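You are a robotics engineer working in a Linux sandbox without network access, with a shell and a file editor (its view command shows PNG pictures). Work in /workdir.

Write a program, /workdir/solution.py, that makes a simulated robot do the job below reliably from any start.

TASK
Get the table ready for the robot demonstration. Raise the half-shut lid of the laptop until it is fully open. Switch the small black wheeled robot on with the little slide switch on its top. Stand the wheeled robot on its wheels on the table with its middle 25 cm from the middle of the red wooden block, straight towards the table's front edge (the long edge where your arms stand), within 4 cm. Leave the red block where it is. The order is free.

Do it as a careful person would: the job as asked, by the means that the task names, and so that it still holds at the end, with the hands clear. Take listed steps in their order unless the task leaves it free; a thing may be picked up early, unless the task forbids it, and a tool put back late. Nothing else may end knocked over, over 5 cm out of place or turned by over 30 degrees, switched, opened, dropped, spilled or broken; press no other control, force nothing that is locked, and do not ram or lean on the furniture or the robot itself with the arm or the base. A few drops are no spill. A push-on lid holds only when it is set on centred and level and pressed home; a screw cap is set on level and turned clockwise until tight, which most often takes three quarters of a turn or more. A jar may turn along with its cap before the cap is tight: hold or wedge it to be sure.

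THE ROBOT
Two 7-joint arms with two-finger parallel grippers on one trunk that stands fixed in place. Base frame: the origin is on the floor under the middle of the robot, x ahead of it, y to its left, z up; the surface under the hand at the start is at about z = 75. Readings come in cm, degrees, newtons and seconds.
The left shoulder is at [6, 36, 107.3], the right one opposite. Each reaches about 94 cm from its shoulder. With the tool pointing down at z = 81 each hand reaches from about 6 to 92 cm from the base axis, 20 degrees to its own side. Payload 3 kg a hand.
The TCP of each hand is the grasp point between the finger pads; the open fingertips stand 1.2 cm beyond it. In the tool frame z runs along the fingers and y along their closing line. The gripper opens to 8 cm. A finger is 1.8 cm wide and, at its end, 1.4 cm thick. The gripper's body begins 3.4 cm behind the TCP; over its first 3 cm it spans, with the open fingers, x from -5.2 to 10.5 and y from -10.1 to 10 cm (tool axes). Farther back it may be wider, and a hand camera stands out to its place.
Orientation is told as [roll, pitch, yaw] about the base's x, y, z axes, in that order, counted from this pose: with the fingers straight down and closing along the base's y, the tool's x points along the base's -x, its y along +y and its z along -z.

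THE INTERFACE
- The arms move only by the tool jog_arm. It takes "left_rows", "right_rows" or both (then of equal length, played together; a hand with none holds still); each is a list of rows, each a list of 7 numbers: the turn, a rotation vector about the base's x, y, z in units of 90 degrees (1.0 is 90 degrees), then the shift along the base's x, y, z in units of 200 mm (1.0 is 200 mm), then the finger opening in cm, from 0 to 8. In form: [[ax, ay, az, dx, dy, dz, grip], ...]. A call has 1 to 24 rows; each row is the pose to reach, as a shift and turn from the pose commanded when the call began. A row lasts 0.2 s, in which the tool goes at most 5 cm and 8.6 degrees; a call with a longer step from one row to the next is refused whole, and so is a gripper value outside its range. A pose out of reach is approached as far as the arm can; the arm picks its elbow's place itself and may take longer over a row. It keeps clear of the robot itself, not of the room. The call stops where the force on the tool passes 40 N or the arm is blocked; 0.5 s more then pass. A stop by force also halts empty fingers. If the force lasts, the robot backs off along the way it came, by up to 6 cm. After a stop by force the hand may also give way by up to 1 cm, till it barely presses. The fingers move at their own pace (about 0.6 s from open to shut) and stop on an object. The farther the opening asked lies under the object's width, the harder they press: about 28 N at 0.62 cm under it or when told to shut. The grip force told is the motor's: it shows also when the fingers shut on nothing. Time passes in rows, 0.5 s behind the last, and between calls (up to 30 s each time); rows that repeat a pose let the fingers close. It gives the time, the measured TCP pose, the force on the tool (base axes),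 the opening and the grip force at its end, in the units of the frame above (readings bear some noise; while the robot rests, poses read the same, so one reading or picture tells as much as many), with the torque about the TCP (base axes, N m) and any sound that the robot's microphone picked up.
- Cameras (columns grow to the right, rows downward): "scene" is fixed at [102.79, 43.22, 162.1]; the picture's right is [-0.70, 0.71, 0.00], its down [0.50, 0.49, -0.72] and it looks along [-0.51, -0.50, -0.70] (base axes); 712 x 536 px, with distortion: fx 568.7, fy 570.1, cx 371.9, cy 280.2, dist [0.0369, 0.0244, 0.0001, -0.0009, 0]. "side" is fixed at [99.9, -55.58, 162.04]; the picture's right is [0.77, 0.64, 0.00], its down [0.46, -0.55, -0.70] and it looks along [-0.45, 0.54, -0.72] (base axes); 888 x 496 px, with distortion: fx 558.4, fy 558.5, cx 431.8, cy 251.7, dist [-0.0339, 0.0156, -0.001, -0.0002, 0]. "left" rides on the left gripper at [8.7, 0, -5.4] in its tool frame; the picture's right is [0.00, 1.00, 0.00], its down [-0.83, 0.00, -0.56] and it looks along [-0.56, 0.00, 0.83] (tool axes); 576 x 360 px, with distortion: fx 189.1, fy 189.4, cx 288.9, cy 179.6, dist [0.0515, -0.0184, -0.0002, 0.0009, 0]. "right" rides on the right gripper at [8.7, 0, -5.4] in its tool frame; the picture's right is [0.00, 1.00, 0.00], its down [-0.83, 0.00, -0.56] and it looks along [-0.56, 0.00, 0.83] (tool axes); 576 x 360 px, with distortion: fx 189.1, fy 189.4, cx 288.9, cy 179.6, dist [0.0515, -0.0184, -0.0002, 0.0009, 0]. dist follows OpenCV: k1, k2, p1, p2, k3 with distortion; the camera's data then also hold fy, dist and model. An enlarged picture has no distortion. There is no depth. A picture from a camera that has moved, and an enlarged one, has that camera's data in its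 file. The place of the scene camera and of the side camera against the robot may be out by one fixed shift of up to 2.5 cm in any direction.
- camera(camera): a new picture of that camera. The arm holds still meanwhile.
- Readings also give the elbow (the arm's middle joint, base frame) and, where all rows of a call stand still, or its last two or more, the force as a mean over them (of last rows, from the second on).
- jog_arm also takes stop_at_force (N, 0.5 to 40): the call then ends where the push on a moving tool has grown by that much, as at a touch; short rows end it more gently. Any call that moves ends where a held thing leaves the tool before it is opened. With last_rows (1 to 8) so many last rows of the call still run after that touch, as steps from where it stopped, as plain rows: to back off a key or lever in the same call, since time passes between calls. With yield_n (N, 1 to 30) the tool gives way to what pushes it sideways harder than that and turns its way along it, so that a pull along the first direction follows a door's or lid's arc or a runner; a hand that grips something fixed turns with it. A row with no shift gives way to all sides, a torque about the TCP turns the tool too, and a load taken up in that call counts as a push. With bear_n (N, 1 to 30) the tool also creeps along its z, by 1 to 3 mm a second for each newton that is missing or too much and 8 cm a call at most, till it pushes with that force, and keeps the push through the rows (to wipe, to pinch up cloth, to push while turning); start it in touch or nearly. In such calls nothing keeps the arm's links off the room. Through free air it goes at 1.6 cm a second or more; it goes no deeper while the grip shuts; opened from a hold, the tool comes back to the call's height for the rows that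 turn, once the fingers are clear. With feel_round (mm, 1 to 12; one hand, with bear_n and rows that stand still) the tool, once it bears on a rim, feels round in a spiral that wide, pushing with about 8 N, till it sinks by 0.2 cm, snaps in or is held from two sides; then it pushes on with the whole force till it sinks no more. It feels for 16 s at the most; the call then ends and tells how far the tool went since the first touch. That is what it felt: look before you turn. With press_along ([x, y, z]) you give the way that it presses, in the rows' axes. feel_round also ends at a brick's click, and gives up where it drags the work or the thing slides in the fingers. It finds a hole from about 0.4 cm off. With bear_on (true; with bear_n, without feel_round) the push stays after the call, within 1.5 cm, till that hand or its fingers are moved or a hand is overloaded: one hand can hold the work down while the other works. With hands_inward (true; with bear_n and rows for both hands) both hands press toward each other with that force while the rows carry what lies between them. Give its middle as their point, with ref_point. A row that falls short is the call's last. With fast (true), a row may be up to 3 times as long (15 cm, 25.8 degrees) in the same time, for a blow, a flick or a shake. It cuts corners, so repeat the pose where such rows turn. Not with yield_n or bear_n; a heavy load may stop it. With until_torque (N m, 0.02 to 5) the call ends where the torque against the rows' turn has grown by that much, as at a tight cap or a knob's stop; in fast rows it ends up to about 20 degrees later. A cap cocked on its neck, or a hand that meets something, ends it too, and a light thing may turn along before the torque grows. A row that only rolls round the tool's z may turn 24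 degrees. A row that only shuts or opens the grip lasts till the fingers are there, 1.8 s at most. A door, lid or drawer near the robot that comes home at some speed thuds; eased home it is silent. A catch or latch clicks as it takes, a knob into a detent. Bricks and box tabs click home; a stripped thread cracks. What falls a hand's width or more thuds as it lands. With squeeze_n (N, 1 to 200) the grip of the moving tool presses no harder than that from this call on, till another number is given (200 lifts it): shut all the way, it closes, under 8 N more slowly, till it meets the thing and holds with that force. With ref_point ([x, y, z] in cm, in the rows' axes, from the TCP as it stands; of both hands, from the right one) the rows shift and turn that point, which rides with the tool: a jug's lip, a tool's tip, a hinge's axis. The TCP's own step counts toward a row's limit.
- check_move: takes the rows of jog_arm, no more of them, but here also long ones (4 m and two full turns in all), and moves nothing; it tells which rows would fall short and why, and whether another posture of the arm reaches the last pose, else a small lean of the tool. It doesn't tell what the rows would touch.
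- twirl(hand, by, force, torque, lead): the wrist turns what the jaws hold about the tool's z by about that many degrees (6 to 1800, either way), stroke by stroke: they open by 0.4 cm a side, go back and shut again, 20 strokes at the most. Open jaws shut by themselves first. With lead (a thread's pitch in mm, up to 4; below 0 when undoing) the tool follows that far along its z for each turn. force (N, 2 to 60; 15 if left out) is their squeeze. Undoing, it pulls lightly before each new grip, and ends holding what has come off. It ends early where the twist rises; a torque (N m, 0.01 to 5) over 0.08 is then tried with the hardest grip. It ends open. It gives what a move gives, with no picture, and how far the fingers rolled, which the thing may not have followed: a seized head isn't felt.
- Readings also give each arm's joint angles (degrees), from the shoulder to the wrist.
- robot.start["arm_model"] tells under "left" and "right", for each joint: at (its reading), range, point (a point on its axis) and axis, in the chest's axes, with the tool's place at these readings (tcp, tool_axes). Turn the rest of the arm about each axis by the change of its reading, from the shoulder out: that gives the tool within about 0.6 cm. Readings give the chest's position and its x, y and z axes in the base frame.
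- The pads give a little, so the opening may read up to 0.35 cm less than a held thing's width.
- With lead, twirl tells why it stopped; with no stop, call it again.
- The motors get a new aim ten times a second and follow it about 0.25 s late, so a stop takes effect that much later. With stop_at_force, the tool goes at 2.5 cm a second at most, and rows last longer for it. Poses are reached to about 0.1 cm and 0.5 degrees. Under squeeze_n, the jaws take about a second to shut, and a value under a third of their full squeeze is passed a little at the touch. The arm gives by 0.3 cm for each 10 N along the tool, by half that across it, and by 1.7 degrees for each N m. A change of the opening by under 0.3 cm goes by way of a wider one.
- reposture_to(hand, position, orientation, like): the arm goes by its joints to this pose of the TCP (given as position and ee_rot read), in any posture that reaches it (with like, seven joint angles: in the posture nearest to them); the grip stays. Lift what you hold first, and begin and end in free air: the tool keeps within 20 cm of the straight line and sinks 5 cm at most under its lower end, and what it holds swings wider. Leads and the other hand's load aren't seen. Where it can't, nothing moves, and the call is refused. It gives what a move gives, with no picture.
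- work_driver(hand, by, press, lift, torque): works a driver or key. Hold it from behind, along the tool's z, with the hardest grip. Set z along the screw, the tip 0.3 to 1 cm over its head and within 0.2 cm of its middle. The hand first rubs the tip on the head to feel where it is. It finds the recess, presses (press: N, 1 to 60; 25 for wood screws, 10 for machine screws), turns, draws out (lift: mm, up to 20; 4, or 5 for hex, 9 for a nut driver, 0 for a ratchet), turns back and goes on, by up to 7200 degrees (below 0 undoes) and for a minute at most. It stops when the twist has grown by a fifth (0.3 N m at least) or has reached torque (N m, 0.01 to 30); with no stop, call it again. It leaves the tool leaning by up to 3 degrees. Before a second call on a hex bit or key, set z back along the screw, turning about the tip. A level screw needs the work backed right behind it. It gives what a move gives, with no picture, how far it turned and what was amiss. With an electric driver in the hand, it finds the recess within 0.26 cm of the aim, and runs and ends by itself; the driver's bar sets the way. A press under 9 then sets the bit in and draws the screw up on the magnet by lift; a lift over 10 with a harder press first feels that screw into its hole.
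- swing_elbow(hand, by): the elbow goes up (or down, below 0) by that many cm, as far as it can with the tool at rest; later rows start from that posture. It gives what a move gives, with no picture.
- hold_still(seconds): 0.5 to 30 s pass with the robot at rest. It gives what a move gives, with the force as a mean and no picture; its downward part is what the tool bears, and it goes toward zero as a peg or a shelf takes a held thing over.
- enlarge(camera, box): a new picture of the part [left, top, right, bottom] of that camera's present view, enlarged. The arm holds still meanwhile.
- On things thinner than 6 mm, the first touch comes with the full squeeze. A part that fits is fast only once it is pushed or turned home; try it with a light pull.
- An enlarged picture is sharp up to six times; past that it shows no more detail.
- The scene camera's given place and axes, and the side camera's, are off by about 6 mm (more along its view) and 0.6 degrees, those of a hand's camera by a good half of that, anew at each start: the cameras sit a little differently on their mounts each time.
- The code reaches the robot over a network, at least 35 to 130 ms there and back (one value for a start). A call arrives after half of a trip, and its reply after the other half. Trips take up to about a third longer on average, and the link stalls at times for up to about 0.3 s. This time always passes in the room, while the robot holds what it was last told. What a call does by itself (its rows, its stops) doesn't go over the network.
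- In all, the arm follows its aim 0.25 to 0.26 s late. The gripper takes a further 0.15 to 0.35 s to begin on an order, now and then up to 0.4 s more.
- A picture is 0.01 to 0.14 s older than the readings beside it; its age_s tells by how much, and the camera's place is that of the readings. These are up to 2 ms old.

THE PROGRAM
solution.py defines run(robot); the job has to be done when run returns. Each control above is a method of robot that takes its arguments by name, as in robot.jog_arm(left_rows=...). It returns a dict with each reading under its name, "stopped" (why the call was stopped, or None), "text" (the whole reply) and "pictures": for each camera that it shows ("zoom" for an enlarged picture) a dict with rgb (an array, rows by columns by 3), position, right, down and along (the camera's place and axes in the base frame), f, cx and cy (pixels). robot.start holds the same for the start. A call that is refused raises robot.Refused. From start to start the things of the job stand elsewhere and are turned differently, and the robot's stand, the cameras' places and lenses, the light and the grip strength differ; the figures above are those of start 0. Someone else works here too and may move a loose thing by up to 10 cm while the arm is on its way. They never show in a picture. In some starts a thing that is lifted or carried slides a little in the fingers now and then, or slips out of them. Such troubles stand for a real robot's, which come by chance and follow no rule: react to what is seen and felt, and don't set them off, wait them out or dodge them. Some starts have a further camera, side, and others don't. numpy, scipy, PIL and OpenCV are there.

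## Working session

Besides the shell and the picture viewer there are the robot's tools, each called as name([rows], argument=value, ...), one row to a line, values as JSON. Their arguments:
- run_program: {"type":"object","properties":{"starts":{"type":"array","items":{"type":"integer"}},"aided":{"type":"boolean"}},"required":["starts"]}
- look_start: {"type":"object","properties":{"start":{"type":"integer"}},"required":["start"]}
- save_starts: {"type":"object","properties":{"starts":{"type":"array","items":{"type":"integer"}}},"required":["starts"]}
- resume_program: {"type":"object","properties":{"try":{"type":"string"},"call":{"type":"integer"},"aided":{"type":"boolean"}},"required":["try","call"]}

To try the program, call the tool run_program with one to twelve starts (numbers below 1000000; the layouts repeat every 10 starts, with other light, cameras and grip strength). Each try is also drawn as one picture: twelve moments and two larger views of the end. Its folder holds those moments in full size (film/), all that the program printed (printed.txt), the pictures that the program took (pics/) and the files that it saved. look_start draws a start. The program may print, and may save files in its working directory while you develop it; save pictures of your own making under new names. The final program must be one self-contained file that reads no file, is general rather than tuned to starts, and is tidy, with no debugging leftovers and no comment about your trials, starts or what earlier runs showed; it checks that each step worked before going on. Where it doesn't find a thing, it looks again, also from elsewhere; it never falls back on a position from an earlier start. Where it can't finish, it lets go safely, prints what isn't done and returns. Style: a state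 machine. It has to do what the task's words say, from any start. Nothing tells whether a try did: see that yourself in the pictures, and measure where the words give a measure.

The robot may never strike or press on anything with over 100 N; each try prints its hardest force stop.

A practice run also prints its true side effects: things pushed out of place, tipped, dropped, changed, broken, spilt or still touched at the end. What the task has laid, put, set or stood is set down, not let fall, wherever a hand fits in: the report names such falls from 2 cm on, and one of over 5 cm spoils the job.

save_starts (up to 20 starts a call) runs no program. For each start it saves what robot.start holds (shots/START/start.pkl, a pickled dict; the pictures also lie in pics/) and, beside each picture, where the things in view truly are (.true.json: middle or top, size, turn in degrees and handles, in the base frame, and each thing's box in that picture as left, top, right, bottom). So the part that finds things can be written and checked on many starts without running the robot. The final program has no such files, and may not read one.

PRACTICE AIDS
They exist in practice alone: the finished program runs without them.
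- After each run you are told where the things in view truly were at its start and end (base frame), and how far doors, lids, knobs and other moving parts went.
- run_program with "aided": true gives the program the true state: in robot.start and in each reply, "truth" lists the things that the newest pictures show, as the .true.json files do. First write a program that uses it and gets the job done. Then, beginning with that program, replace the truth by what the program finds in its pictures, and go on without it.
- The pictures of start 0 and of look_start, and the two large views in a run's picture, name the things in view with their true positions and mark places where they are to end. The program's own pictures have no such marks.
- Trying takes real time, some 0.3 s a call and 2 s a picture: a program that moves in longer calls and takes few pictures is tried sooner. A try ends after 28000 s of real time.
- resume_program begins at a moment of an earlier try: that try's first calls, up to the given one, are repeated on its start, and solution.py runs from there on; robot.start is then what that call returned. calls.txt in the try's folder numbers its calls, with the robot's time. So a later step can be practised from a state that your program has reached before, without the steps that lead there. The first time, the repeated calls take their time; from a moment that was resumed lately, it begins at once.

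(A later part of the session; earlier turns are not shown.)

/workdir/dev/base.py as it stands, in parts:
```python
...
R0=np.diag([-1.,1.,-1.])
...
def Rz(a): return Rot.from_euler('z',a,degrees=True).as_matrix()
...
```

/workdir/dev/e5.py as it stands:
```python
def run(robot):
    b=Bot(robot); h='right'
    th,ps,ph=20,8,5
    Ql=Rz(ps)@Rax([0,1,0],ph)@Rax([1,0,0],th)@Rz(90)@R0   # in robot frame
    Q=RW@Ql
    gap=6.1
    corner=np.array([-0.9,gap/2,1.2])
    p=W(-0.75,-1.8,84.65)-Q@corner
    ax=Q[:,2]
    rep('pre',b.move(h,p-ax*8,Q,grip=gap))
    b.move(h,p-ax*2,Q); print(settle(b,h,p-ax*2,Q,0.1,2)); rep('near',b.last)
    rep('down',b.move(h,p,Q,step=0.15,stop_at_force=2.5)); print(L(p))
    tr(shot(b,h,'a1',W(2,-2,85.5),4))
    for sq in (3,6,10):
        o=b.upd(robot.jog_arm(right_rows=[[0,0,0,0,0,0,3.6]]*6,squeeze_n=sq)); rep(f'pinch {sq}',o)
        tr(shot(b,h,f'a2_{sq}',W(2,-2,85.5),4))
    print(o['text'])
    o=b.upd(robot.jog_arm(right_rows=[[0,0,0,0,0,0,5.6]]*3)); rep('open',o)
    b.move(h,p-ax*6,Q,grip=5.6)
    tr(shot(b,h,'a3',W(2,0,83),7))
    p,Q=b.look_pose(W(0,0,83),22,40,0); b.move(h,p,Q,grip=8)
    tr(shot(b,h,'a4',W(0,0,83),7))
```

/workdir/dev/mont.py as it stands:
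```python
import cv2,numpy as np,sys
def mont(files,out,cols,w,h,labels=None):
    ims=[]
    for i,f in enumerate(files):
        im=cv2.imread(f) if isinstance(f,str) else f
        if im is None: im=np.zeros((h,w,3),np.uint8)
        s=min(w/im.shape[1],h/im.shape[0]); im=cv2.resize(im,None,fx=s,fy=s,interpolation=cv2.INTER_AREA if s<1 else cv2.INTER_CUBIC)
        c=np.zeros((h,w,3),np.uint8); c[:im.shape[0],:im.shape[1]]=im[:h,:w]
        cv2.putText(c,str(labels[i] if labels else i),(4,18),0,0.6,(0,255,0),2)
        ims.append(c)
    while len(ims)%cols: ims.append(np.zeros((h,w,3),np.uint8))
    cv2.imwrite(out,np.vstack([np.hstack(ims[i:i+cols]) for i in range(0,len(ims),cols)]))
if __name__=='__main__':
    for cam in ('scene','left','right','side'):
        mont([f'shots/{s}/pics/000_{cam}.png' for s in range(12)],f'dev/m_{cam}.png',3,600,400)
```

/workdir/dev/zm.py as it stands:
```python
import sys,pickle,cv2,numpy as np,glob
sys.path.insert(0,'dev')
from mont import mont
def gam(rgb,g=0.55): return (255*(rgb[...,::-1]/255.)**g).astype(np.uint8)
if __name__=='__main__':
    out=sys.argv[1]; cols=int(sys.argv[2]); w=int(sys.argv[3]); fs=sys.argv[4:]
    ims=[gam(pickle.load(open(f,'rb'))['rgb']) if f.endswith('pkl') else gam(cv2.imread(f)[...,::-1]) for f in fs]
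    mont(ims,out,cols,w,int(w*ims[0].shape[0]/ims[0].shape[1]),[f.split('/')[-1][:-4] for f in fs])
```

run_program(starts=[0,1,2,4,6,8,13,15,17,19], aided=true)

```text
start 0: the program ran to its end; ended at 79 s after 84 calls; force stops 0; side effects: none; picture: runs/011_start0/film.png
truly, at the start (base frame, cm): laptop lid middle [85.7, -15.3, 83.4], turned to 35.0 degrees (shut 0.0, open 105.0); wheeled robot middle [54.0, -9.7, 81.4], turned -140.0 degrees; table middle [69.5, 40.0, 37.5], turned -90.0 degrees; obstacle block middle [58.8, 18.3, 79.5], turned 0.0 degrees; right robot wheel middle [58.8, -12.5, 77.9], turned to -0.0 degrees (shut 0.0, open 360.0); left robot wheel middle [52.1, -4.4, 77.9], turned to -0.0 degrees (shut 0.0, open 360.0); right arrow key middle [75.7, -23.5, 76.2], slid to -0.0 (shut 0.0, open 0.2)
truly, at the end (base frame, cm): laptop lid middle [85.7, -15.3, 83.4], turned to 35.0 degrees (shut 0.0, open 105.0); robot power switch middle [55.1, -11.2, 84.6], slid to 0.0 (shut 0.0, open 0.7); wheeled robot middle [54.0, -9.7, 81.4], turned -140.0 degrees; table middle [69.5, 40.0, 37.5], turned -90.0 degrees; obstacle block middle [58.8, 18.3, 79.5], turned 0.0 degrees; run button middle [94.8, 16.7, 77.4], slid to -0.0 (shut 0.0, open 0.0); teach zero button middle [97.3, 16.5, 79.0], slid to -0.0 (shut 0.0, open 0.0); stop button middle [94.5, 13.0, 77.4], slid to -0.0 (shut 0.0, open 0.0); teach one button middle [96.9, 12.8, 79.0], slid to -0.0 (shut 0.0, open 0.0); phone middle [96.3, 12.6, 78.1], turned -95.0 degrees; approach button middle [94.1, 9.3, 77.4], slid to -0.0 (shut 0.0, open 0.0); train button middle [96.6, 9.1, 79.0], slid to -0.0 (shut 0.0, open 0.0)
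truly, parts that move: laptop lid turns from 0 (shut) to 105 (open) degrees: 35 at the start, 35 to 35 on the way, 35 at the end; right robot wheel turns from 0 (shut) to 360 (open) degrees: -0 at the start, -0 to -0 on the way, -0 at the end; left robot wheel turns from 0 (shut) to 360 (open) degrees: -0 at the start, -0 to -0 on the way, -0 at the end; right arrow key slides from 0 (shut) to 2 (open) mm: -0 at the start, -0 to -0 on the way, -0 at the end; down arrow key slides from 0 (shut) to 2 (open) mm: -0 at the start, -0 to -0 on the way, -0 at the end; up arrow key slides from 0 (shut) to 2 (open) mm: -0 at the start, -0 to -0 on the way, -0 at the end; second shift key slides from 0 (shut) to 2 (open) mm: -0 at the start, -0 to -0 on the way, -0 at the end; slash key slides from 0 (shut) to 2 (open) mm: -0 at the start, -0 to -0 on the way, -0 at the end
.3  -0.02 -0.3 ] [-0.1, 20.2, -43.9]
[ 0.    0.   -0.75] [ 0.37 -0.12 -0.22] [-0.1, 20.2, -43.9]
{'stopped': None, 'text': 'left hand would fall short: row 1 (row 1: the arm is stretched; short by 32.9 cm and 0.0 degrees; no clear posture reaches the last pose from here)', 'left hand would fall short': 'row 1 (row 1: the arm is stretched; short by 32.9 cm and 0.0 degrees; no clear posture reaches the last pose from here)', 'truth': [{'name': 'laptop lid', 'centre': [85.7, -15.3, 83.4], 'handles': [[78.9, -9.1, 89.9]], 'moves': 'turns', 'axis': [0.67, 0.74, 0.0], 'pivot': [92.6, -21.6, 75.9], 'now': 35.0, 'shut_open': [0.0, 105.0]}, {'name': 'robot power switch', 'centre': [55.1, -11.2, 84.6], 'handles': [[55.1, -11.2, 84.7]], 'moves': 'slides', 'axis': [0.77, 0.64, 0.0], 'now': 0.0, 'shut_open': [0.0, 0.7]}, {'name': 'wheeled robot', 'centre': [54.0, -9.7, 81.4], 'size': [11.8, 8.8, 12.7], 'yaw': -140.0, 'tilt':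 0, 'foot_top_z': [75.0, 87.7]}, {'name': 'table', 'centre': [69.5, 40.0, 37.5], 'size': [160.0, 95.0, 75.0], 'yaw': -90.0, 'tilt': 0, 'foot_top_z': [0.0, 75.0]}, {'name': 'obstacle block', 'centre': [58.8, 18.3, 79.5], 'size': [9.0, 4.4, 9.0], 'yaw': 0.0, 'tilt': 0, 'foot_top_z': [75.0, 84.0]}, {'name': 'left robot wheel', 'centre': [52.1, -4.4, 77.9], 'moves': 'turns', 'axis': [-0.64, 0.77, 0.0], 'pivot': [52.1, -4.4, 77.9], 'now': -0.0, 'shut_open': [0.0, 360.0]}, {'name': 'right robot wheel', 'centre': [58.8, -12.5, 77.9], 'moves': 'turns', 'axis': [-0.64, 0.77, 0.0], 'pivot': [58.8, -12.5, 77.9], 'now': -0.0, 'shut_open': [0.0, 360.0]}], 'pictures': {}}
clock: 77.8
left_position: [76.2, 20.14, 113.45]
left_ee_rot: [1.9, 8.7, -19.2]
left_contact_force: [0.1, -1.0, -0.2]
left_torque: [-0.01, 0.0, -0.02]
left_finger_gap: 8.03
left_gripper_force: 0.0
left_joint angles: [16.2, 52.0, -8.2, 28.0, 3.5, 108.6, -7.8]
left_elbow: [35.14, 28.97, 120.36]
left hand out of reach, approached as far as the arm can: row 11 (row 11: the arm is stretched; short by 4.1 cm and 3.0 degrees)
right_position: [42.24, -44.9, 121.17]
right_ee_rot: [0.2, -0.1, 0.2]
right_contact_force: [0.2, -0.2, 0.7]
right_torque: [-0.01, 0.03, 0.01]
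right_finger_gap: 8.0
right_gripper_force: 0.1
right_joint angles: [2.5, -34.6, -12.3, 130.3, -6.8, 83.7, -7.1]
right_elbow: [-5.11, -38.65, 137.6]
left joints allow a turn about the tool's z of: [200.0, -130.0]
chest position: [0.01, -0.0, 107.31]
chest axes: [[1.0, 0.0, -0.0001], [0.0, 1.0, 0.0], [0.0001, 0.0, 1.0]]
[72.12, 20.16, 113.47]

start 1: the program ran to its end; ended at 40 s after 49 calls; force stops 0; side effects: none; picture: runs/011_start1/film.png
truly, at the start (base frame, cm): laptop lid middle [85.7, -20.3, 83.4], turned to 35.0 degrees (shut 0.0, open 105.0); robot power switch middle [55.1, -16.2, 84.6], slid to 0.0 (shut 0.0, open 0.7); wheeled robot middle [54.0, -14.7, 81.4], turned -140.0 degrees; table middle [69.5, 35.0, 37.5], turned -90.0 degrees; obstacle block middle [59.8, 22.3, 79.5], turned 0.0 degrees; right robot wheel middle [58.8, -17.5, 77.9], turned to -0.0 degrees (shut 0.0, open 360.0); right arrow key middle [75.7, -28.5, 76.2], slid to -0.0 (shut 0.0, open 0.2); down arrow key middle [77.0, -27.1, 76.2], slid to -0.0 (shut 0.0, open 0.2); second shift key middle [77.9, -28.9, 76.2], slid to -0.0 (shut 0.0, open 0.2); enter key middle [79.0, -30.6, 76.2], slid to -0.0 (shut 0.0, open 0.2); left robot wheel middle [52.1, -9.4, 77.9], turned to -0.0 degrees (shut 0.0, open 360.0); backslash key middle [79.9, -32.4, 76.2], slid to -0.0 (shut 0.0, open 0.2)
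truly, at the end (base frame, cm): laptop lid middle [85.7, -20.3, 83.4], turned to 35.0 degrees (shut 0.0, open 105.0); robot power switch middle [55.1, -16.2, 84.6], slid to 0.0 (shut 0.0, open 0.7); wheeled robot middle [54.0, -14.7, 81.4], turned -140.0 degrees; table middle [69.5, 35.0, 37.5], turned -90.0 degrees; right robot wheel middle [58.8, -17.5, 77.9], turned to -0.0 degrees (shut 0.0, open 360.0); left robot wheel middle [52.1, -9.4, 77.9], turned to -0.0 degrees (shut 0.0, open 360.0); trackpad middle [79.4, -14.6, 76.2], slid to -0.0 (shut 0.0, open 0.1); right arrow key middle [75.7, -28.5, 76.2], slid to -0.0 (shut 0.0, open 0.2); down arrow key middle [77.0, -27.1, 76.2], slid to -0.0 (shut 0.0, open 0.2); menu key middle [80.8, -22.9, 76.2], slid to -0.0 (shut 0.0, open 0.2); second shift key middle [77.9, -28.9, 76.2], slid to -0.0 (shut 0.0, open 0.2); laptop middle [84.1, -18.8, 75.6], turned -132.0 degrees; enter key middle [79.0, -30.6, 76.2], slid to -0.0 (shut 0.0, open 0.2); m key middle [83.8, -22.4, 76.2], slid to -0.0 (shut 0.0, open 0.2); space key middle [85.3, -18.0, 76.2], slid to -0.0 (shut 0.0, open 0.2); n key middle [85.1, -21.0, 76.2], slid to -0.0 (shut 0.0, open 0.2)
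truly, parts that move: laptop lid turns from 0 (shut) to 105 (open) degrees: 35 at the start, 35 to 35 on the way, 35 at the end; robot power switch slides from 0 (shut) to 7 (open) mm: 0 at the start, 0 to 0 on the way, 0 at the end; right robot wheel turns from 0 (shut) to 360 (open) degrees: -0 at the start, -0 to -0 on the way, -0 at the end; right arrow key slides from 0 (shut) to 2 (open) mm: -0 at the start, -0 to -0 on the way, -0 at the end; down arrow key slides from 0 (shut) to 2 (open) mm: -0 at the start, -0 to -0 on the way, -0 at the end; second shift key slides from 0 (shut) to 2 (open) mm: -0 at the start, -0 to -0 on the way, -0 at the end; enter key slides from 0 (shut) to 2 (open) mm: -0 at the start, -0 to -0 on the way, -0 at the end; left robot wheel turns from 0 (shut) to 360 (open) degrees: -0 at the start, -0 to -0 on the way, -0 at the end
[ 68.42 -25.07 112.49] every row is in reach
[ 67.43 -11.31 114.94] every row is in reach
[ 50.53 -16.99 102.54] every row is in reach
[45.5, 29.8, 16.0, 87.3, -44.0, 72.4, -69.2]
[ 51.55 -12.89  96.86] every row is in reach
[20.4, 20.9, 25.3, 118.2, -41.4, 17.0, -137.7]
[ 57.61 -14.48  96.71] every row is in reach
[25.0, 39.5, 26.0, 80.5, -18.0, 63.9, -122.8]
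[ 54.77 -12.1   96.93] every row is in reach
[33.6, 31.1, 14.5, 90.2, -12.8, 62.0, -54.1]
[ 51.09 -12.54  96.71] every row is in reach
[41.3, 25.8, 6.6, 98.6, -2.9, 55.8, 12.3]
[ 56.79 -13.49  96.86] every row is in reach
[34.6, 44.7, 4.6, 67.4, 22.3, 83.2, 56.0]

start 2: the program ran to its end; ended at 43 s after 49 calls; force stops 0; side effects: none; picture: runs/011_start2/film.png
truly, at the start (base frame, cm): laptop lid middle [85.7, -10.3, 83.4], turned to 35.0 degrees (shut 0.0, open 105.0); wheeled robot middle [54.0, -4.7, 81.4], turned -140.0 degrees; table middle [69.5, 45.0, 37.5], turned -90.0 degrees; obstacle block middle [56.4, 26.4, 79.5], turned 0.0 degrees; left robot wheel middle [52.1, 0.6, 77.9], turned to -0.0 degrees (shut 0.0, open 360.0)
truly, at the end (base frame, cm): laptop lid middle [85.7, -10.3, 83.4], turned to 35.0 degrees (shut 0.0, open 105.0); robot power switch middle [55.1, -6.2, 84.6], slid to 0.0 (shut 0.0, open 0.7); wheeled robot middle [54.0, -4.7, 81.4], turned -140.0 degrees; table middle [69.5, 45.0, 37.5], turned -90.0 degrees; right robot wheel middle [58.8, -7.5, 77.9], turned to -0.0 degrees (shut 0.0, open 360.0); left robot wheel middle [52.1, 0.6, 77.9], turned to -0.0 degrees (shut 0.0, open 360.0); trackpad middle [79.4, -4.6, 76.2], slid to -0.0 (shut 0.0, open 0.1); right arrow key middle [75.7, -18.5, 76.2], slid to -0.0 (shut 0.0, open 0.2); down arrow key middle [77.0, -17.1, 76.2], slid to -0.0 (shut 0.0, open 0.2); up arrow key middle [78.3, -15.7, 76.2], slid to -0.0 (shut 0.0, open 0.2); second shift key middle [77.9, -18.9, 76.2], slid to -0.0 (shut 0.0, open 0.2); slash key middle [80.0, -16.7, 76.2], slid to -0.0 (shut 0.0, open 0.2); obstacle block middle [56.4, 26.4, 79.5], turned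 0.0 degrees; laptop middle [84.1, -8.8, 75.6], turned -132.0 degrees; enter key middle [79.0, -20.6, 76.2], slid to -0.0 (shut 0.0, open 0.2); quote key middle [80.7, -18.6, 76.2], slid to -0.0 (shut 0.0, open 0.2)
truly, parts that move: laptop lid turns from 0 (shut) to 105 (open) degrees: 35 at the start, 35 to 35 on the way, 35 at the end; left robot wheel turns from 0 (shut) to 360 (open) degrees: -0 at the start, -0 to -0 on the way, -0 at the end; right robot wheel turns from 0 (shut) to 360 (open) degrees: -0 at the start, -0 to -0 on the way, -0 at the end; right arrow key slides from 0 (shut) to 2 (open) mm: -0 at the start, -0 to -0 on the way, -0 at the end; down arrow key slides from 0 (shut) to 2 (open) mm: -0 at the start, -0 to -0 on the way, -0 at the end; up arrow key slides from 0 (shut) to 2 (open) mm: -0 at the start, -0 to -0 on the way, -0 at the end; second shift key slides from 0 (shut) to 2 (open) mm: -0 at the start, -0 to -0 on the way, -0 at the end; enter key slides from 0 (shut) to 2 (open) mm: -0 at the start, -0 to -0 on the way, -0 at the end
[ 68.42 -15.07 112.49] every row is in reach
[ 67.43  -1.31 114.94] every row is in reach
[ 50.8   -7.36 102.54] every row is in reach
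[37.6, 17.6, 16.6, 105.3, -43.1, 67.5, -65.6]
[51.37 -3.16 96.86] every row is in reach
[16.2, 10.3, 21.5, 132.7, -37.7, 10.8, -138.8]
[57.57 -4.09 96.71] every row is in reach
[16.9, 25.8, 23.7, 101.4, -12.2, 55.1, -124.4]
[54.49 -2.03 96.93] every row is in reach
[28.2, 19.4, 11.8, 108.0, -9.3, 55.5, -55.6]
[50.87 -2.87 96.71] every row is in reach
[35.0, 14.4, 6.1, 115.6, -1.8, 50.1, 11.8]
[56.65 -3.19 96.86] every row is in reach
[28.2, 30.4, 3.0, 90.8, 24.7, 75.4, 50.9]

start 4: the program ran to its end; ended at 41 s after 49 calls; force stops 0; side effects: none; picture: runs/011_start4/film.png
truly, at the start (base frame, cm): laptop lid middle [85.7, -15.3, 83.4], turned to 35.0 degrees (shut 0.0, open 105.0); wheeled robot middle [54.0, -9.7, 81.4], turned -140.0 degrees; table middle [69.5, 40.0, 37.5], turned -90.0 degrees; obstacle block middle [61.8, 16.2, 79.5], turned 0.0 degrees
truly, at the end (base frame, cm): laptop lid middle [85.7, -15.3, 83.4], turned to 35.0 degrees (shut 0.0, open 105.0); robot power switch middle [55.1, -11.2, 84.6], slid to 0.0 (shut 0.0, open 0.7); wheeled robot middle [54.0, -9.7, 81.4], turned -140.0 degrees; table middle [69.5, 40.0, 37.5], turned -90.0 degrees; right robot wheel middle [58.8, -12.5, 77.9], turned to -0.0 degrees (shut 0.0, open 360.0); left robot wheel middle [52.1, -4.4, 77.9], turned to -0.0 degrees (shut 0.0, open 360.0); obstacle block middle [61.8, 16.2, 79.5], turned 0.0 degrees; trackpad middle [79.4, -9.6, 76.2], slid to -0.0 (shut 0.0, open 0.1); right arrow key middle [75.7, -23.5, 76.2], slid to -0.0 (shut 0.0, open 0.2); down arrow key middle [77.0, -22.1, 76.2], slid to -0.0 (shut 0.0, open 0.2); second shift key middle [77.9, -23.9, 76.2], slid to -0.0 (shut 0.0, open 0.2); slash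 key middle [80.0, -21.7, 76.2], slid to -0.0 (shut 0.0, open 0.2); laptop middle [84.1, -13.8, 75.6], turned -132.0 degrees; enter key middle [79.0, -25.6, 76.2], slid to -0.0 (shut 0.0, open 0.2); quote key middle [80.7, -23.6, 76.2], slid to -0.0 (shut 0.0, open 0.2); space key middle [85.3, -13.0, 76.2], slid to -0.0 (shut 0.0, open 0.2)
truly, parts that move: laptop lid turns from 0 (shut) to 105 (open) degrees: 35 at the start, 35 to 35 on the way, 35 at the end; right robot wheel turns from 0 (shut) to 360 (open) degrees: -0 at the start, -0 to -0 on the way, -0 at the end; right arrow key slides from 0 (shut) to 2 (open) mm: -0 at the start, -0 to -0 on the way, -0 at the end; down arrow key slides from 0 (shut) to 2 (open) mm: -0 at the start, -0 to -0 on the way, -0 at the end; up arrow key slides from 0 (shut) to 2 (open) mm: -0 at the start, -0 to -0 on the way, -0 at the end; second shift key slides from 0 (shut) to 2 (open) mm: -0 at the start, -0 to -0 on the way, -0 at the end; left arrow key slides from 0 (shut) to 2 (open) mm: -0 at the start, -0 to -0 on the way, -0 at the end; slash key slides from 0 (shut) to 2 (open) mm: -0 at the start, -0 to -0 on the way, -0 at the end
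[ 68.42 -20.07 112.49] every row is in reach
[ 67.43  -6.31 114.94] every row is in reach
[ 50.65 -12.17 102.54] every row is in reach
[40.9, 23.0, 17.0, 97.7, -43.9, 69.1, -67.3]
[51.46 -8.01 96.86] every row is in reach
[16.9, 15.6, 24.9, 125.4, -42.2, 14.5, -135.5]
[57.6  -9.3  96.71] every row is in reach
[20.4, 32.4, 25.4, 91.6, -15.3, 59.2, -123.4]
[54.64 -7.06 96.93] every row is in reach
[29.6, 25.0, 14.5, 99.9, -11.4, 58.2, -54.8]
[50.99 -7.7  96.71] every row is in reach
[37.3, 20.0, 7.4, 107.5, -2.8, 53.0, 12.3]
[56.73 -8.35 96.86] every row is in reach
[31.1, 36.9, 4.5, 80.4, 23.0, 78.6, 54.0]

start 6: the program ran to its end; ended at 47 s after 49 calls; force stops 0; side effects: none; picture: runs/011_start6/film.png
truly, at the start (base frame, cm): laptop lid middle [85.7, -20.3, 83.4], turned to 35.0 degrees (shut 0.0, open 105.0); robot power switch middle [55.1, -16.2, 84.6], slid to 0.0 (shut 0.0, open 0.7); wheeled robot middle [54.0, -14.7, 81.4], turned -140.0 degrees; table middle [69.5, 35.0, 37.5], turned -90.0 degrees; obstacle block middle [63.3, 10.8, 79.5], turned 0.0 degrees; right robot wheel middle [58.8, -17.5, 77.9], turned to -0.0 degrees (shut 0.0, open 360.0); right arrow key middle [75.7, -28.5, 76.2], slid to -0.0 (shut 0.0, open 0.2); down arrow key middle [77.0, -27.1, 76.2], slid to -0.0 (shut 0.0, open 0.2); second shift key middle [77.9, -28.9, 76.2], slid to -0.0 (shut 0.0, open 0.2); enter key middle [79.0, -30.6, 76.2], slid to -0.0 (shut 0.0, open 0.2); backslash key middle [79.9, -32.4, 76.2], slid to -0.0 (shut 0.0, open 0.2); up arrow key middle [78.3, -25.7, 76.2], slid to -0.0 (shut 0.0, open 0.2); left robot wheel middle [52.1, -9.4, 77.9], turned to -0.0 degrees (shut 0.0, open 360.0); slash key middle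 [80.0, -26.6, 76.2], slid to -0.0 (shut 0.0, open 0.2); close bracket key middle [81.2, -31.0, 76.2], slid to -0.0 (shut 0.0, open 0.2); quote key middle [80.7, -28.6, 76.2], slid to -0.0 (shut 0.0, open 0.2)
truly, at the end (base frame, cm): laptop lid middle [85.7, -20.3, 83.4], turned to 35.0 degrees (shut 0.0, open 105.0); robot power switch middle [55.1, -16.2, 84.6], slid to 0.0 (shut 0.0, open 0.7); wheeled robot middle [54.0, -14.7, 81.4], turned -140.0 degrees; table middle [69.5, 35.0, 37.5], turned -90.0 degrees; right robot wheel middle [58.8, -17.5, 77.9], turned to -0.0 degrees (shut 0.0, open 360.0); left robot wheel middle [52.1, -9.4, 77.9], turned to -0.0 degrees (shut 0.0, open 360.0); obstacle block middle [63.3, 10.8, 79.5], turned 0.0 degrees; trackpad middle [79.4, -14.6, 76.2], slid to -0.0 (shut 0.0, open 0.1); right arrow key middle [75.7, -28.5, 76.2], slid to -0.0 (shut 0.0, open 0.2); menu key middle [80.8, -22.9, 76.2], slid to -0.0 (shut 0.0, open 0.2); second shift key middle [77.9, -28.9, 76.2], slid to -0.0 (shut 0.0, open 0.2); comma key middle [82.5, -23.8, 76.2], slid to -0.0 (shut 0.0, open 0.2); laptop middle [84.1, -18.8, 75.6], turned -132.0 degrees; enter key middle [79.0, -30.6, 76.2], slid to -0.0 (shut 0.0, open 0.2); m key middle [83.8, -22.4, 76.2], slid to -0.0 (shut 0.0, open 0.2); space key middle [85.3, -18.0, 76.2], slid to -0.0 (shut 0.0, open 0.2)
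truly, parts that move: laptop lid turns from 0 (shut) to 105 (open) degrees: 35 at the start, 35 to 35 on the way, 35 at the end; robot power switch slides from 0 (shut) to 7 (open) mm: 0 at the start, 0 to 0 on the way, 0 at the end; right robot wheel turns from 0 (shut) to 360 (open) degrees: -0 at the start, -0 to -0 on the way, -0 at the end; right arrow key slides from 0 (shut) to 2 (open) mm: -0 at the start, -0 to -0 on the way, -0 at the end; down arrow key slides from 0 (shut) to 2 (open) mm: -0 at the start, -0 to -0 on the way, -0 at the end; second shift key slides from 0 (shut) to 2 (open) mm: -0 at the start, -0 to -0 on the way, -0 at the end; enter key slides from 0 (shut) to 2 (open) mm: -0 at the start, -0 to -0 on the way, -0 at the end; backslash key slides from 0 (shut) to 2 (open) mm: -0 at the start, -0 to -0 on the way, -0 at the end
[ 68.42 -25.07 112.49] every row is in reach
[ 67.43 -11.31 114.94] every row is in reach
[ 50.53 -16.99 102.54] every row is in reach
[45.3, 29.5, 15.8, 88.1, -44.7, 72.0, -69.0]
[ 51.55 -12.89  96.86] every row is in reach
[20.6, 21.1, 25.5, 117.9, -42.4, 17.7, -136.5]
[ 57.61 -14.48  96.71] every row is in reach
[24.8, 39.7, 26.4, 80.0, -18.3, 64.4, -122.9]
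[ 54.77 -12.1   96.93] every row is in reach
[33.2, 31.2, 15.0, 90.0, -12.8, 62.3, -54.3]
[ 51.09 -12.54  96.71] every row is in reach
[41.2, 26.1, 6.8, 98.4, -3.3, 56.0, 12.7]
[ 56.79 -13.49  96.86] every row is in reach
[34.4, 44.9, 4.8, 66.9, 21.9, 83.5, 56.0]

start 8: the program ran to its end; ended at 41 s after 49 calls; force stops 0; side effects: none; picture: runs/011_start8/film.png
truly, at the start (base frame, cm): laptop lid middle [85.7, -5.3, 83.4], turned to 35.0 degrees (shut 0.0, open 105.0); robot power switch middle [55.1, -1.2, 84.6], slid to 0.0 (shut 0.0, open 0.7); wheeled robot middle [54.0, 0.3, 81.4], turned -140.0 degrees; table middle [69.5, 50.0, 37.5], turned -90.0 degrees; obstacle block middle [57.9, 25.1, 79.5], turned 0.0 degrees; left robot wheel middle [52.1, 5.6, 77.9], turned to -0.0 degrees (shut 0.0, open 360.0); right robot wheel middle [58.8, -2.5, 77.9], turned to -0.0 degrees (shut 0.0, open 360.0)
truly, at the end (base frame, cm): laptop lid middle [85.7, -5.3, 83.4], turned to 35.0 degrees (shut 0.0, open 105.0); robot power switch middle [55.1, -1.2, 84.6], slid to 0.0 (shut 0.0, open 0.7); wheeled robot middle [54.0, 0.3, 81.4], turned -140.0 degrees; table middle [69.5, 50.0, 37.5], turned -90.0 degrees; right robot wheel middle [58.8, -2.5, 77.9], turned to -0.0 degrees (shut 0.0, open 360.0); left robot wheel middle [52.1, 5.6, 77.9], turned to -0.0 degrees (shut 0.0, open 360.0); obstacle block middle [57.9, 25.1, 79.5], turned 0.0 degrees; trackpad middle [79.4, 0.4, 76.2], slid to -0.0 (shut 0.0, open 0.1); right arrow key middle [75.7, -13.5, 76.2], slid to -0.0 (shut 0.0, open 0.2); down arrow key middle [77.0, -12.1, 76.2], slid to -0.0 (shut 0.0, open 0.2); up arrow key middle [78.3, -10.7, 76.2], slid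 to -0.0 (shut 0.0, open 0.2); second shift key middle [77.9, -13.9, 76.2], slid to -0.0 (shut 0.0, open 0.2); slash key middle [80.0, -11.6, 76.2], slid to -0.0 (shut 0.0, open 0.2); laptop middle [84.1, -3.8, 75.6], turned -132.0 degrees; enter key middle [79.0, -15.6, 76.2], slid to -0.0 (shut 0.0, open 0.2); quote key middle [80.7, -13.6, 76.2], slid to -0.0 (shut 0.0, open 0.2)
truly, parts that move: laptop lid turns from 0 (shut) to 105 (open) degrees: 35 at the start, 35 to 35 on the way, 35 at the end; robot power switch slides from 0 (shut) to 7 (open) mm: 0 at the start, 0 to 0 on the way, 0 at the end; left robot wheel turns from 0 (shut) to 360 (open) degrees: -0 at the start, -0 to -0 on the way, -0 at the end; right robot wheel turns from 0 (shut) to 360 (open) degrees: -0 at the start, -0 to -0 on the way, -0 at the end; right arrow key slides from 0 (shut) to 2 (open) mm: -0 at the start, -0 to -0 on the way, -0 at the end; trackpad slides from 0 (shut) to 1 (open) mm: -0 at the start, -0 to -0 on the way, -0 at the end; n key slides from 0 (shut) to 2 (open) mm: -0 at the start, -0 to -0 on the way, -0 at the end; j key slides from 0 (shut) to 2 (open) mm: -0 at the start, -0 to -0 on the way, -0 at the end
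[ 68.42 -10.07 112.49] every row is in reach
[ 67.43   3.69 114.94] every row is in reach
[ 50.97  -2.56 102.54] every row is in reach
[34.5, 12.3, 16.0, 112.0, -41.7, 65.9, -65.2]
[51.28  1.67 96.86] every row is in reach
[17.6, 5.5, 16.2, 139.1, -33.8, 8.3, -141.4]
[57.52  1.14 96.71] every row is in reach
[17.1, 19.4, 18.1, 109.8, -7.9, 51.4, -127.3]
[54.31  3.   96.93] every row is in reach
[25.4, 14.2, 10.3, 115.6, -7.3, 52.4, -56.9]
[50.76  1.92 96.71] every row is in reach
[31.2, 9.9, 6.1, 122.0, -1.3, 48.4, 11.7]
[56.54  1.97 96.86] every row is in reach
[27.1, 24.9, -0.5, 99.1, 26.4, 73.5, 48.4]

start 13: the program ran to its end; ended at 43 s after 49 calls; force stops 0; side effects: none; picture: runs/011_start13/film.png
truly, at the start (base frame, cm): laptop lid middle [85.7, -15.3, 83.4], turned to 35.0 degrees (shut 0.0, open 105.0); wheeled robot middle [54.0, -9.7, 81.4], turned -140.0 degrees; table middle [69.5, 40.0, 37.5], turned -90.0 degrees; obstacle block middle [56.6, 27.1, 79.5], turned 0.0 degrees; right robot wheel middle [58.8, -12.5, 77.9], turned to -0.0 degrees (shut 0.0, open 360.0); right arrow key middle [75.7, -23.5, 76.2], slid to -0.0 (shut 0.0, open 0.2); left robot wheel middle [52.1, -4.4, 77.9], turned to -0.0 degrees (shut 0.0, open 360.0); second shift key middle [77.9, -23.9, 76.2], slid to -0.0 (shut 0.0, open 0.2); down arrow key middle [77.0, -22.1, 76.2], slid to -0.0 (shut 0.0, open 0.2); enter key middle [79.0, -25.6, 76.2], slid to -0.0 (shut 0.0, open 0.2)
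truly, at the end (base frame, cm): laptop lid middle [85.7, -15.3, 83.4], turned to 35.0 degrees (shut 0.0, open 105.0); robot power switch middle [55.1, -11.2, 84.6], slid to 0.0 (shut 0.0, open 0.7); wheeled robot middle [54.0, -9.7, 81.4], turned -140.0 degrees; table middle [69.5, 40.0, 37.5], turned -90.0 degrees; right robot wheel middle [58.8, -12.5, 77.9], turned to -0.0 degrees (shut 0.0, open 360.0); left robot wheel middle [52.1, -4.4, 77.9], turned to -0.0 degrees (shut 0.0, open 360.0); trackpad middle [79.4, -9.6, 76.2], slid to -0.0 (shut 0.0, open 0.1); right arrow key middle [75.7, -23.5, 76.2], slid to -0.0 (shut 0.0, open 0.2); down arrow key middle [77.0, -22.1, 76.2], slid to -0.0 (shut 0.0, open 0.2); second shift key middle [77.9, -23.9, 76.2], slid to -0.0 (shut 0.0, open 0.2); laptop middle [84.1, -13.8, 75.6], turned -132.0 degrees; enter key middle [79.0, -25.6, 76.2], slid to -0.0 (shut 0.0, open 0.2); quote key middle [80.7, -23.6, 76.2], slid to -0.0 (shut 0.0, open 0.2); m key middle [83.8, -17.4, 76.2], slid to -0.0 (shut 0.0, open 0.2); space key middle [85.3, -13.0, 76.2], slid to -0.0 (shut 0.0, open 0.2); n key middle [85.1, -16.0, 76.2], slid to -0.0 (shut 0.0, open 0.2)
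truly, parts that move: laptop lid turns from 0 (shut) to 105 (open) degrees: 35 at the start, 35 to 35 on the way, 35 at the end; right robot wheel turns from 0 (shut) to 360 (open) degrees: -0 at the start, -0 to -0 on the way, -0 at the end; right arrow key slides from 0 (shut) to 2 (open) mm: -0 at the start, -0 to -0 on the way, -0 at the end; left robot wheel turns from 0 (shut) to 360 (open) degrees: -0 at the start, -0 to -0 on the way, -0 at the end; second shift key slides from 0 (shut) to 2 (open) mm: -0 at the start, -0 to -0 on the way, -0 at the end; down arrow key slides from 0 (shut) to 2 (open) mm: -0 at the start, -0 to -0 on the way, -0 at the end; enter key slides from 0 (shut) to 2 (open) mm: -0 at the start, -0 to -0 on the way, -0 at the end; up arrow key slides from 0 (shut) to 2 (open) mm: -0 at the start, -0 to -0 on the way, -0 at the end
[ 68.42 -20.07 112.49] every row is in reach
[ 67.43  -6.31 114.94] every row is in reach
[ 50.65 -12.17 102.54] every row is in reach
[39.7, 23.2, 18.4, 97.2, -44.2, 70.0, -67.3]
[51.46 -8.01 96.86] every row is in reach
[15.2, 16.2, 26.4, 125.2, -42.5, 14.5, -135.6]
[57.6  -9.3  96.71] every row is in reach
[17.9, 32.5, 28.4, 92.3, -17.2, 59.2, -122.5]
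[54.64 -7.06 96.93] every row is in reach
[27.2, 25.5, 17.2, 99.4, -12.8, 58.9, -53.7]
[50.99 -7.7  96.71] every row is in reach
[35.2, 20.0, 9.8, 107.8, -4.3, 52.3, 13.5]
[56.73 -8.35 96.86] every row is in reach
[30.4, 36.8, 5.0, 80.7, 23.2, 78.5, 53.3]

start 15: the program ran to its end; ended at 42 s after 49 calls; force stops 0; side effects: none; picture: runs/011_start15/film.png
truly, at the start (base frame, cm): laptop lid middle [85.7, -15.3, 83.4], turned to 35.0 degrees (shut 0.0, open 105.0); wheeled robot middle [54.0, -9.7, 81.4], turned -140.0 degrees; table middle [69.5, 40.0, 37.5], turned -90.0 degrees; obstacle block middle [62.2, 17.9, 79.5], turned 0.0 degrees; left robot wheel middle [52.1, -4.4, 77.9], turned to -0.0 degrees (shut 0.0, open 360.0)
truly, at the end (base frame, cm): laptop lid middle [85.7, -15.3, 83.4], turned to 35.0 degrees (shut 0.0, open 105.0); robot power switch middle [55.1, -11.2, 84.6], slid to 0.0 (shut 0.0, open 0.7); wheeled robot middle [54.0, -9.7, 81.4], turned -140.0 degrees; table middle [69.5, 40.0, 37.5], turned -90.0 degrees; right robot wheel middle [58.8, -12.5, 77.9], turned to -0.0 degrees (shut 0.0, open 360.0); left robot wheel middle [52.1, -4.4, 77.9], turned to -0.0 degrees (shut 0.0, open 360.0); trackpad middle [79.4, -9.6, 76.2], slid to -0.0 (shut 0.0, open 0.1); right arrow key middle [75.7, -23.5, 76.2], slid to -0.0 (shut 0.0, open 0.2); obstacle block middle [62.2, 17.9, 79.5], turned 0.0 degrees; down arrow key middle [77.0, -22.1, 76.2], slid to -0.0 (shut 0.0, open 0.2); second shift key middle [77.9, -23.9, 76.2], slid to -0.0 (shut 0.0, open 0.2); laptop middle [84.1, -13.8, 75.6], turned -132.0 degrees; enter key middle [79.0, -25.6, 76.2], slid to -0.0 (shut 0.0, open 0.2); quote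 key middle [80.7, -23.6, 76.2], slid to -0.0 (shut 0.0, open 0.2); m key middle [83.8, -17.4, 76.2], slid to -0.0 (shut 0.0, open 0.2); space key middle [85.3, -13.0, 76.2], slid to -0.0 (shut 0.0, open 0.2)
truly, parts that move: laptop lid turns from 0 (shut) to 105 (open) degrees: 35 at the start, 35 to 35 on the way, 35 at the end; left robot wheel turns from 0 (shut) to 360 (open) degrees: -0 at the start, -0 to -0 on the way, -0 at the end; right robot wheel turns from 0 (shut) to 360 (open) degrees: -0 at the start, -0 to -0 on the way, -0 at the end; right arrow key slides from 0 (shut) to 2 (open) mm: -0 at the start, -0 to -0 on the way, -0 at the end; down arrow key slides from 0 (shut) to 2 (open) mm: -0 at the start, -0 to -0 on the way, -0 at the end; up arrow key slides from 0 (shut) to 2 (open) mm: -0 at the start, -0 to -0 on the way, -0 at the end; second shift key slides from 0 (shut) to 2 (open) mm: -0 at the start, -0 to -0 on the way, -0 at the end; left arrow key slides from 0 (shut) to 2 (open) mm: -0 at the start, -0 to -0 on the way, -0 at the end
[ 68.42 -20.07 112.49] every row is in reach
[ 67.43  -6.31 114.94] every row is in reach
[ 50.65 -12.17 102.54] every row is in reach
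[43.3, 23.2, 14.2, 96.7, -42.8, 69.8, -68.4]
[51.46 -8.01 96.86] every row is in reach
[21.8, 15.1, 20.0, 126.0, -39.1, 13.2, -137.6]
[57.6  -9.3  96.71] every row is in reach
[22.4, 31.7, 22.8, 92.0, -13.4, 59.0, -124.7]
[54.64 -7.06 96.93] every row is in reach
[31.8, 24.8, 11.9, 99.8, -9.9, 58.4, -55.2]
[50.99 -7.7  96.71] every row is in reach
[39.8, 20.0, 4.8, 107.3, -2.3, 53.2, 12.1]
[56.73 -8.35 96.86] every row is in reach
[33.9, 36.8, 0.5, 80.4, 25.4, 79.2, 52.4]

start 17: the program ran to its end; ended at 41 s after 49 calls; force stops 0; side effects: none; picture: runs/011_start17/film.png
truly, at the start (base frame, cm): laptop lid middle [85.7, -20.3, 83.4], turned to 35.0 degrees (shut 0.0, open 105.0); wheeled robot middle [54.0, -14.7, 81.4], turned -140.0 degrees; table middle [69.5, 35.0, 37.5], turned -90.0 degrees; obstacle block middle [58.4, 20.4, 79.5], turned 0.0 degrees
truly, at the end (base frame, cm): laptop lid middle [85.7, -20.3, 83.4], turned to 35.0 degrees (shut 0.0, open 105.0); robot power switch middle [55.1, -16.2, 84.6], slid to 0.0 (shut 0.0, open 0.7); wheeled robot middle [54.0, -14.7, 81.4], turned -140.0 degrees; table middle [69.5, 35.0, 37.5], turned -90.0 degrees; right robot wheel middle [58.8, -17.5, 77.9], turned to -0.0 degrees (shut 0.0, open 360.0); left robot wheel middle [52.1, -9.4, 77.9], turned to -0.0 degrees (shut 0.0, open 360.0); trackpad middle [79.4, -14.6, 76.2], slid to -0.0 (shut 0.0, open 0.1); right arrow key middle [75.7, -28.5, 76.2], slid to -0.0 (shut 0.0, open 0.2); menu key middle [80.8, -22.9, 76.2], slid to -0.0 (shut 0.0, open 0.2); second shift key middle [77.9, -28.9, 76.2], slid to -0.0 (shut 0.0, open 0.2); laptop middle [84.1, -18.8, 75.6], turned -132.0 degrees; enter key middle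 [79.0, -30.6, 76.2], slid to -0.0 (shut 0.0, open 0.2); m key middle [83.8, -22.4, 76.2], slid to -0.0 (shut 0.0, open 0.2); space key middle [85.3, -18.0, 76.2], slid to -0.0 (shut 0.0, open 0.2); n key middle [85.1, -21.0, 76.2], slid to -0.0 (shut 0.0, open 0.2); backslash key middle [79.9, -32.4, 76.2], slid to -0.0 (shut 0.0, open 0.2)
truly, parts that move: laptop lid turns from 0 (shut) to 105 (open) degrees: 35 at the start, 35 to 35 on the way, 35 at the end; right robot wheel turns from 0 (shut) to 360 (open) degrees: -0 at the start, -0 to -0 on the way, -0 at the end; right arrow key slides from 0 (shut) to 2 (open) mm: -0 at the start, -0 to -0 on the way, -0 at the end; down arrow key slides from 0 (shut) to 2 (open) mm: -0 at the start, -0 to -0 on the way, -0 at the end; up arrow key slides from 0 (shut) to 2 (open) mm: -0 at the start, -0 to -0 on the way, -0 at the end; second shift key slides from 0 (shut) to 2 (open) mm: -0 at the start, -0 to -0 on the way, -0 at the end; left arrow key slides from 0 (shut) to 2 (open) mm: -0 at the start, -0 to -0 on the way, -0 at the end; slash key slides from 0 (shut) to 2 (open) mm: -0 at the start, -0 to -0 on the way, -0 at the end
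[ 68.42 -25.07 112.49] every row is in reach
[ 67.43 -11.31 114.94] every row is in reach
[ 50.53 -16.99 102.54] every row is in reach
[50.7, 28.9, 9.3, 87.9, -41.4, 70.8, -70.7]
[ 51.55 -12.89  96.86] every row is in reach
[24.0, 20.5, 21.8, 118.3, -39.5, 16.5, -138.7]
[ 57.61 -14.48  96.71] every row is in reach
[27.2, 38.8, 23.0, 80.5, -15.9, 63.8, -123.8]
[ 54.77 -12.1   96.93] every row is in reach
[35.8, 31.2, 11.7, 89.9, -10.8, 61.8, -55.5]
[ 51.09 -12.54  96.71] every row is in reach
[45.6, 25.6, 1.7, 98.7, -0.5, 55.7, 10.8]
[ 56.79 -13.49  96.86] every row is in reach
[37.1, 45.2, 0.4, 66.2, 25.0, 84.7, 55.1]

start 19: the program ran to its end; ended at 43 s after 49 calls; force stops 0; side effects: none; picture: runs/011_start19/film.png
truly, at the start (base frame, cm): laptop lid middle [85.7, -15.3, 83.4], turned to 35.0 degrees (shut 0.0, open 105.0); wheeled robot middle [54.0, -9.7, 81.4], turned -140.0 degrees; table middle [69.5, 40.0, 37.5], turned -90.0 degrees; obstacle block middle [61.1, 22.8, 79.5], turned 0.0 degrees
truly, at the end (base frame, cm): laptop lid middle [85.7, -15.3, 83.4], turned to 35.0 degrees (shut 0.0, open 105.0); robot power switch middle [55.1, -11.2, 84.6], slid to 0.0 (shut 0.0, open 0.7); wheeled robot middle [54.0, -9.7, 81.4], turned -140.0 degrees; table middle [69.5, 40.0, 37.5], turned -90.0 degrees; right robot wheel middle [58.8, -12.5, 77.9], turned to -0.0 degrees (shut 0.0, open 360.0); left robot wheel middle [52.1, -4.4, 77.9], turned to -0.0 degrees (shut 0.0, open 360.0); trackpad middle [79.4, -9.6, 76.2], slid to -0.0 (shut 0.0, open 0.1); right arrow key middle [75.7, -23.5, 76.2], slid to -0.0 (shut 0.0, open 0.2); down arrow key middle [77.0, -22.1, 76.2], slid to -0.0 (shut 0.0, open 0.2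); second shift key middle [77.9, -23.9, 76.2], slid to -0.0 (shut 0.0, open 0.2); laptop middle [84.1, -13.8, 75.6], turned -132.0 degrees; enter key middle [79.0, -25.6, 76.2], slid to -0.0 (shut 0.0, open 0.2); m key middle [83.8, -17.4, 76.2], slid to -0.0 (shut 0.0, open 0.2); space key middle [85.3, -13.0, 76.2], slid to -0.0 (shut 0.0, open 0.2); n key middle [85.1, -16.0, 76.2], slid to -0.0 (shut 0.0, open 0.2); obstacle block middle [61.1, 22.8, 79.5], turned 0.0 degrees
truly, parts that move: laptop lid turns from 0 (shut) to 105 (open) degrees: 35 at the start, 35 to 35 on the way, 35 at the end; right robot wheel turns from 0 (shut) to 360 (open) degrees: -0 at the start, -0 to -0 on the way, -0 at the end; right arrow key slides from 0 (shut) to 2 (open) mm: -0 at the start, -0 to -0 on the way, -0 at the end; down arrow key slides from 0 (shut) to 2 (open) mm: -0 at the start, -0 to -0 on the way, -0 at the end; up arrow key slides from 0 (shut) to 2 (open) mm: -0 at the start, -0 to -0 on the way, -0 at the end; second shift key slides from 0 (shut) to 2 (open) mm: -0 at the start, -0 to -0 on the way, -0 at the end; left arrow key slides from 0 (shut) to 2 (open) mm: -0 at the start, -0 to -0 on the way, -0 at the end; slash key slides from 0 (shut) to 2 (open) mm: -0 at the start, -0 to -0 on the way, -0 at the end
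[ 68.42 -20.07 112.49] every row is in reach
[ 67.43  -6.31 114.94] every row is in reach
[ 50.65 -12.17 102.54] every row is in reach
[41.5, 23.2, 16.5, 97.2, -43.8, 69.5, -67.3]
[51.46 -8.01 96.86] every row is in reach
[16.7, 15.7, 24.9, 125.5, -41.1, 14.1, -136.8]
[57.6  -9.3  96.71] every row is in reach
[20.8, 32.2, 24.9, 91.8, -15.1, 59.4, -123.4]
[54.64 -7.06 96.93] every row is in reach
[30.0, 25.0, 14.1, 99.6, -11.2, 58.6, -54.9]
[50.99 -7.7  96.71] every row is in reach
[37.9, 19.9, 6.8, 107.7, -3.1, 52.7, 12.8]
[56.73 -8.35 96.86] every row is in reach
[31.2, 36.7, 4.2, 80.5, 23.2, 78.6, 53.3]
```

```bash
cd /workdir; sed -n 15,46p runs/011_start0/printed.txt | cut -c1-80; python3 dev/zm.py dev/a.png 4 400 runs/011_start6/{sl0,sl1,sr0,sr1,lap0,lap1,w0,w1,w2,w3,w4,w5}.pkl runs/009_start0/open.pkl runs/011_start19/{w0,w1,w4}.pkl
```

```text
[ 0.   0.  -0.5] [ 0.06 -0.06  0.04] [-0.1, 20.2, -43.9]
[ 0.   0.  -0.6] [ 0.12  0.02 -0.07] [-0.1, 20.2, -43.8]
[ 0.   0.  -0.7] [ 0.18 -0.07 -0.08] [-0.1, 20.2, -43.9]
[ 0.   0.  -0.8] [ 0.2  -0.08 -0.17] [-0.1, 20.2, -43.9]
[ 0.    0.   -0.75] [ 0.2  -0.08 -0.21] [-0.1, 20.2, -43.9]
[ 0.   0.  -0.7] [ 0.29 -0.15 -0.16] [-0.1, 20.2, -43.9]
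[ 0.    0.   -0.65] [ 0.29 -0.14 -0.21] [-0.1, 20.2, -43.9]
[ 0.   0.  -0.6] [ 0.27 -0.13 -0.17] [-0.1, 20.2, -43.9]
[ 0.    0.   -0.55] [ 0.27 -0.13 -0.23] [-0.1, 20.2, -43.9]
[ 0.   0.  -0.5] [ 0.34 -0.06 -0.15] [-0.1, 20.2, -43.8]
[ 0.    0.   -0.55] [ 0.34 -0.04 -0.23] [-0.1, 20.2, -43.9]
[ 0.   0.  -0.6] [ 0.34 -0.04 -0.17] [-0.1, 20.2, -43.9]
[ 0.    0.   -0.65] [ 0.36 -0.07 -0.24] [-0.1, 20.2, -43.9]
[ 0.   0.  -0.7] [ 0.36 -0.07 -0.19] [-0.1, 20.2, -43.9]
[ 0.    0.   -0.75] [ 0.36 -0.07 -0.14] [-0.1, 20.2, -43.9]
[ 0.1   0.   -0.75] [ 0.33  0.03 -0.24] [-0.1, 20.2, -43.8]
[ 0.2   0.   -0.75] [ 0.3  -0.07 -0.24] [-0.1, 20.2, -43.9]
[ 0.3   0.   -0.75] [ 0.32  0.04 -0.23] [-0.1, 20.2, -43.8]
[ 0.4   0.   -0.75] [ 0.27 -0.03 -0.13] [-0.1, 20.2, -43.9]
[ 0.3   0.   -0.75] [ 0.34 -0.06 -0.18] [-0.1, 20.2, -43.9]
[ 0.2   0.   -0.75] [ 0.29 -0.04 -0.19] [-0.1, 20.2, -43.9]
[ 0.1   0.   -0.75] [ 0.39 -0.04 -0.2 ] [-0.1, 20.2, -43.9]
[ 0.    0.   -0.75] [ 0.31 -0.09 -0.17] [-0.1, 20.2, -43.9]
[ 0.    0.1  -0.75] [ 0.24 -0.1  -0.2 ] [-0.1, 20.2, -43.8]
[ 0.    0.2  -0.75] [ 0.32 -0.13 -0.3 ] [-0.1, 20.2, -43.8]
[ 0.    0.3  -0.75] [ 0.34 -0.11 -0.18] [-0.1, 20.2, -43.8]
[ 0.    0.4  -0.75] [ 0.32 -0.03 -0.3 ] [-0.1, 20.2, -43.8]
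[ 0.    0.3  -0.75] [ 0.31 -0.08 -0.31] [-0.1, 20.2, -43.9]
[ 0.    0.2  -0.75] [ 0.38 -0.05 -0.32] [-0.1, 20.2, -43.9]
[ 0.    0.1  -0.75] [ 0.3  -0.02 -0.3 ] [-0.1, 20.2, -43.9]
[ 0.    0.   -0.75] [ 0.37 -0.12 -0.22] [-0.1, 20.2, -43.9]
{'stopped': None, 'text': 'left hand would fall short: row 1 (row 1: the arm is 
```

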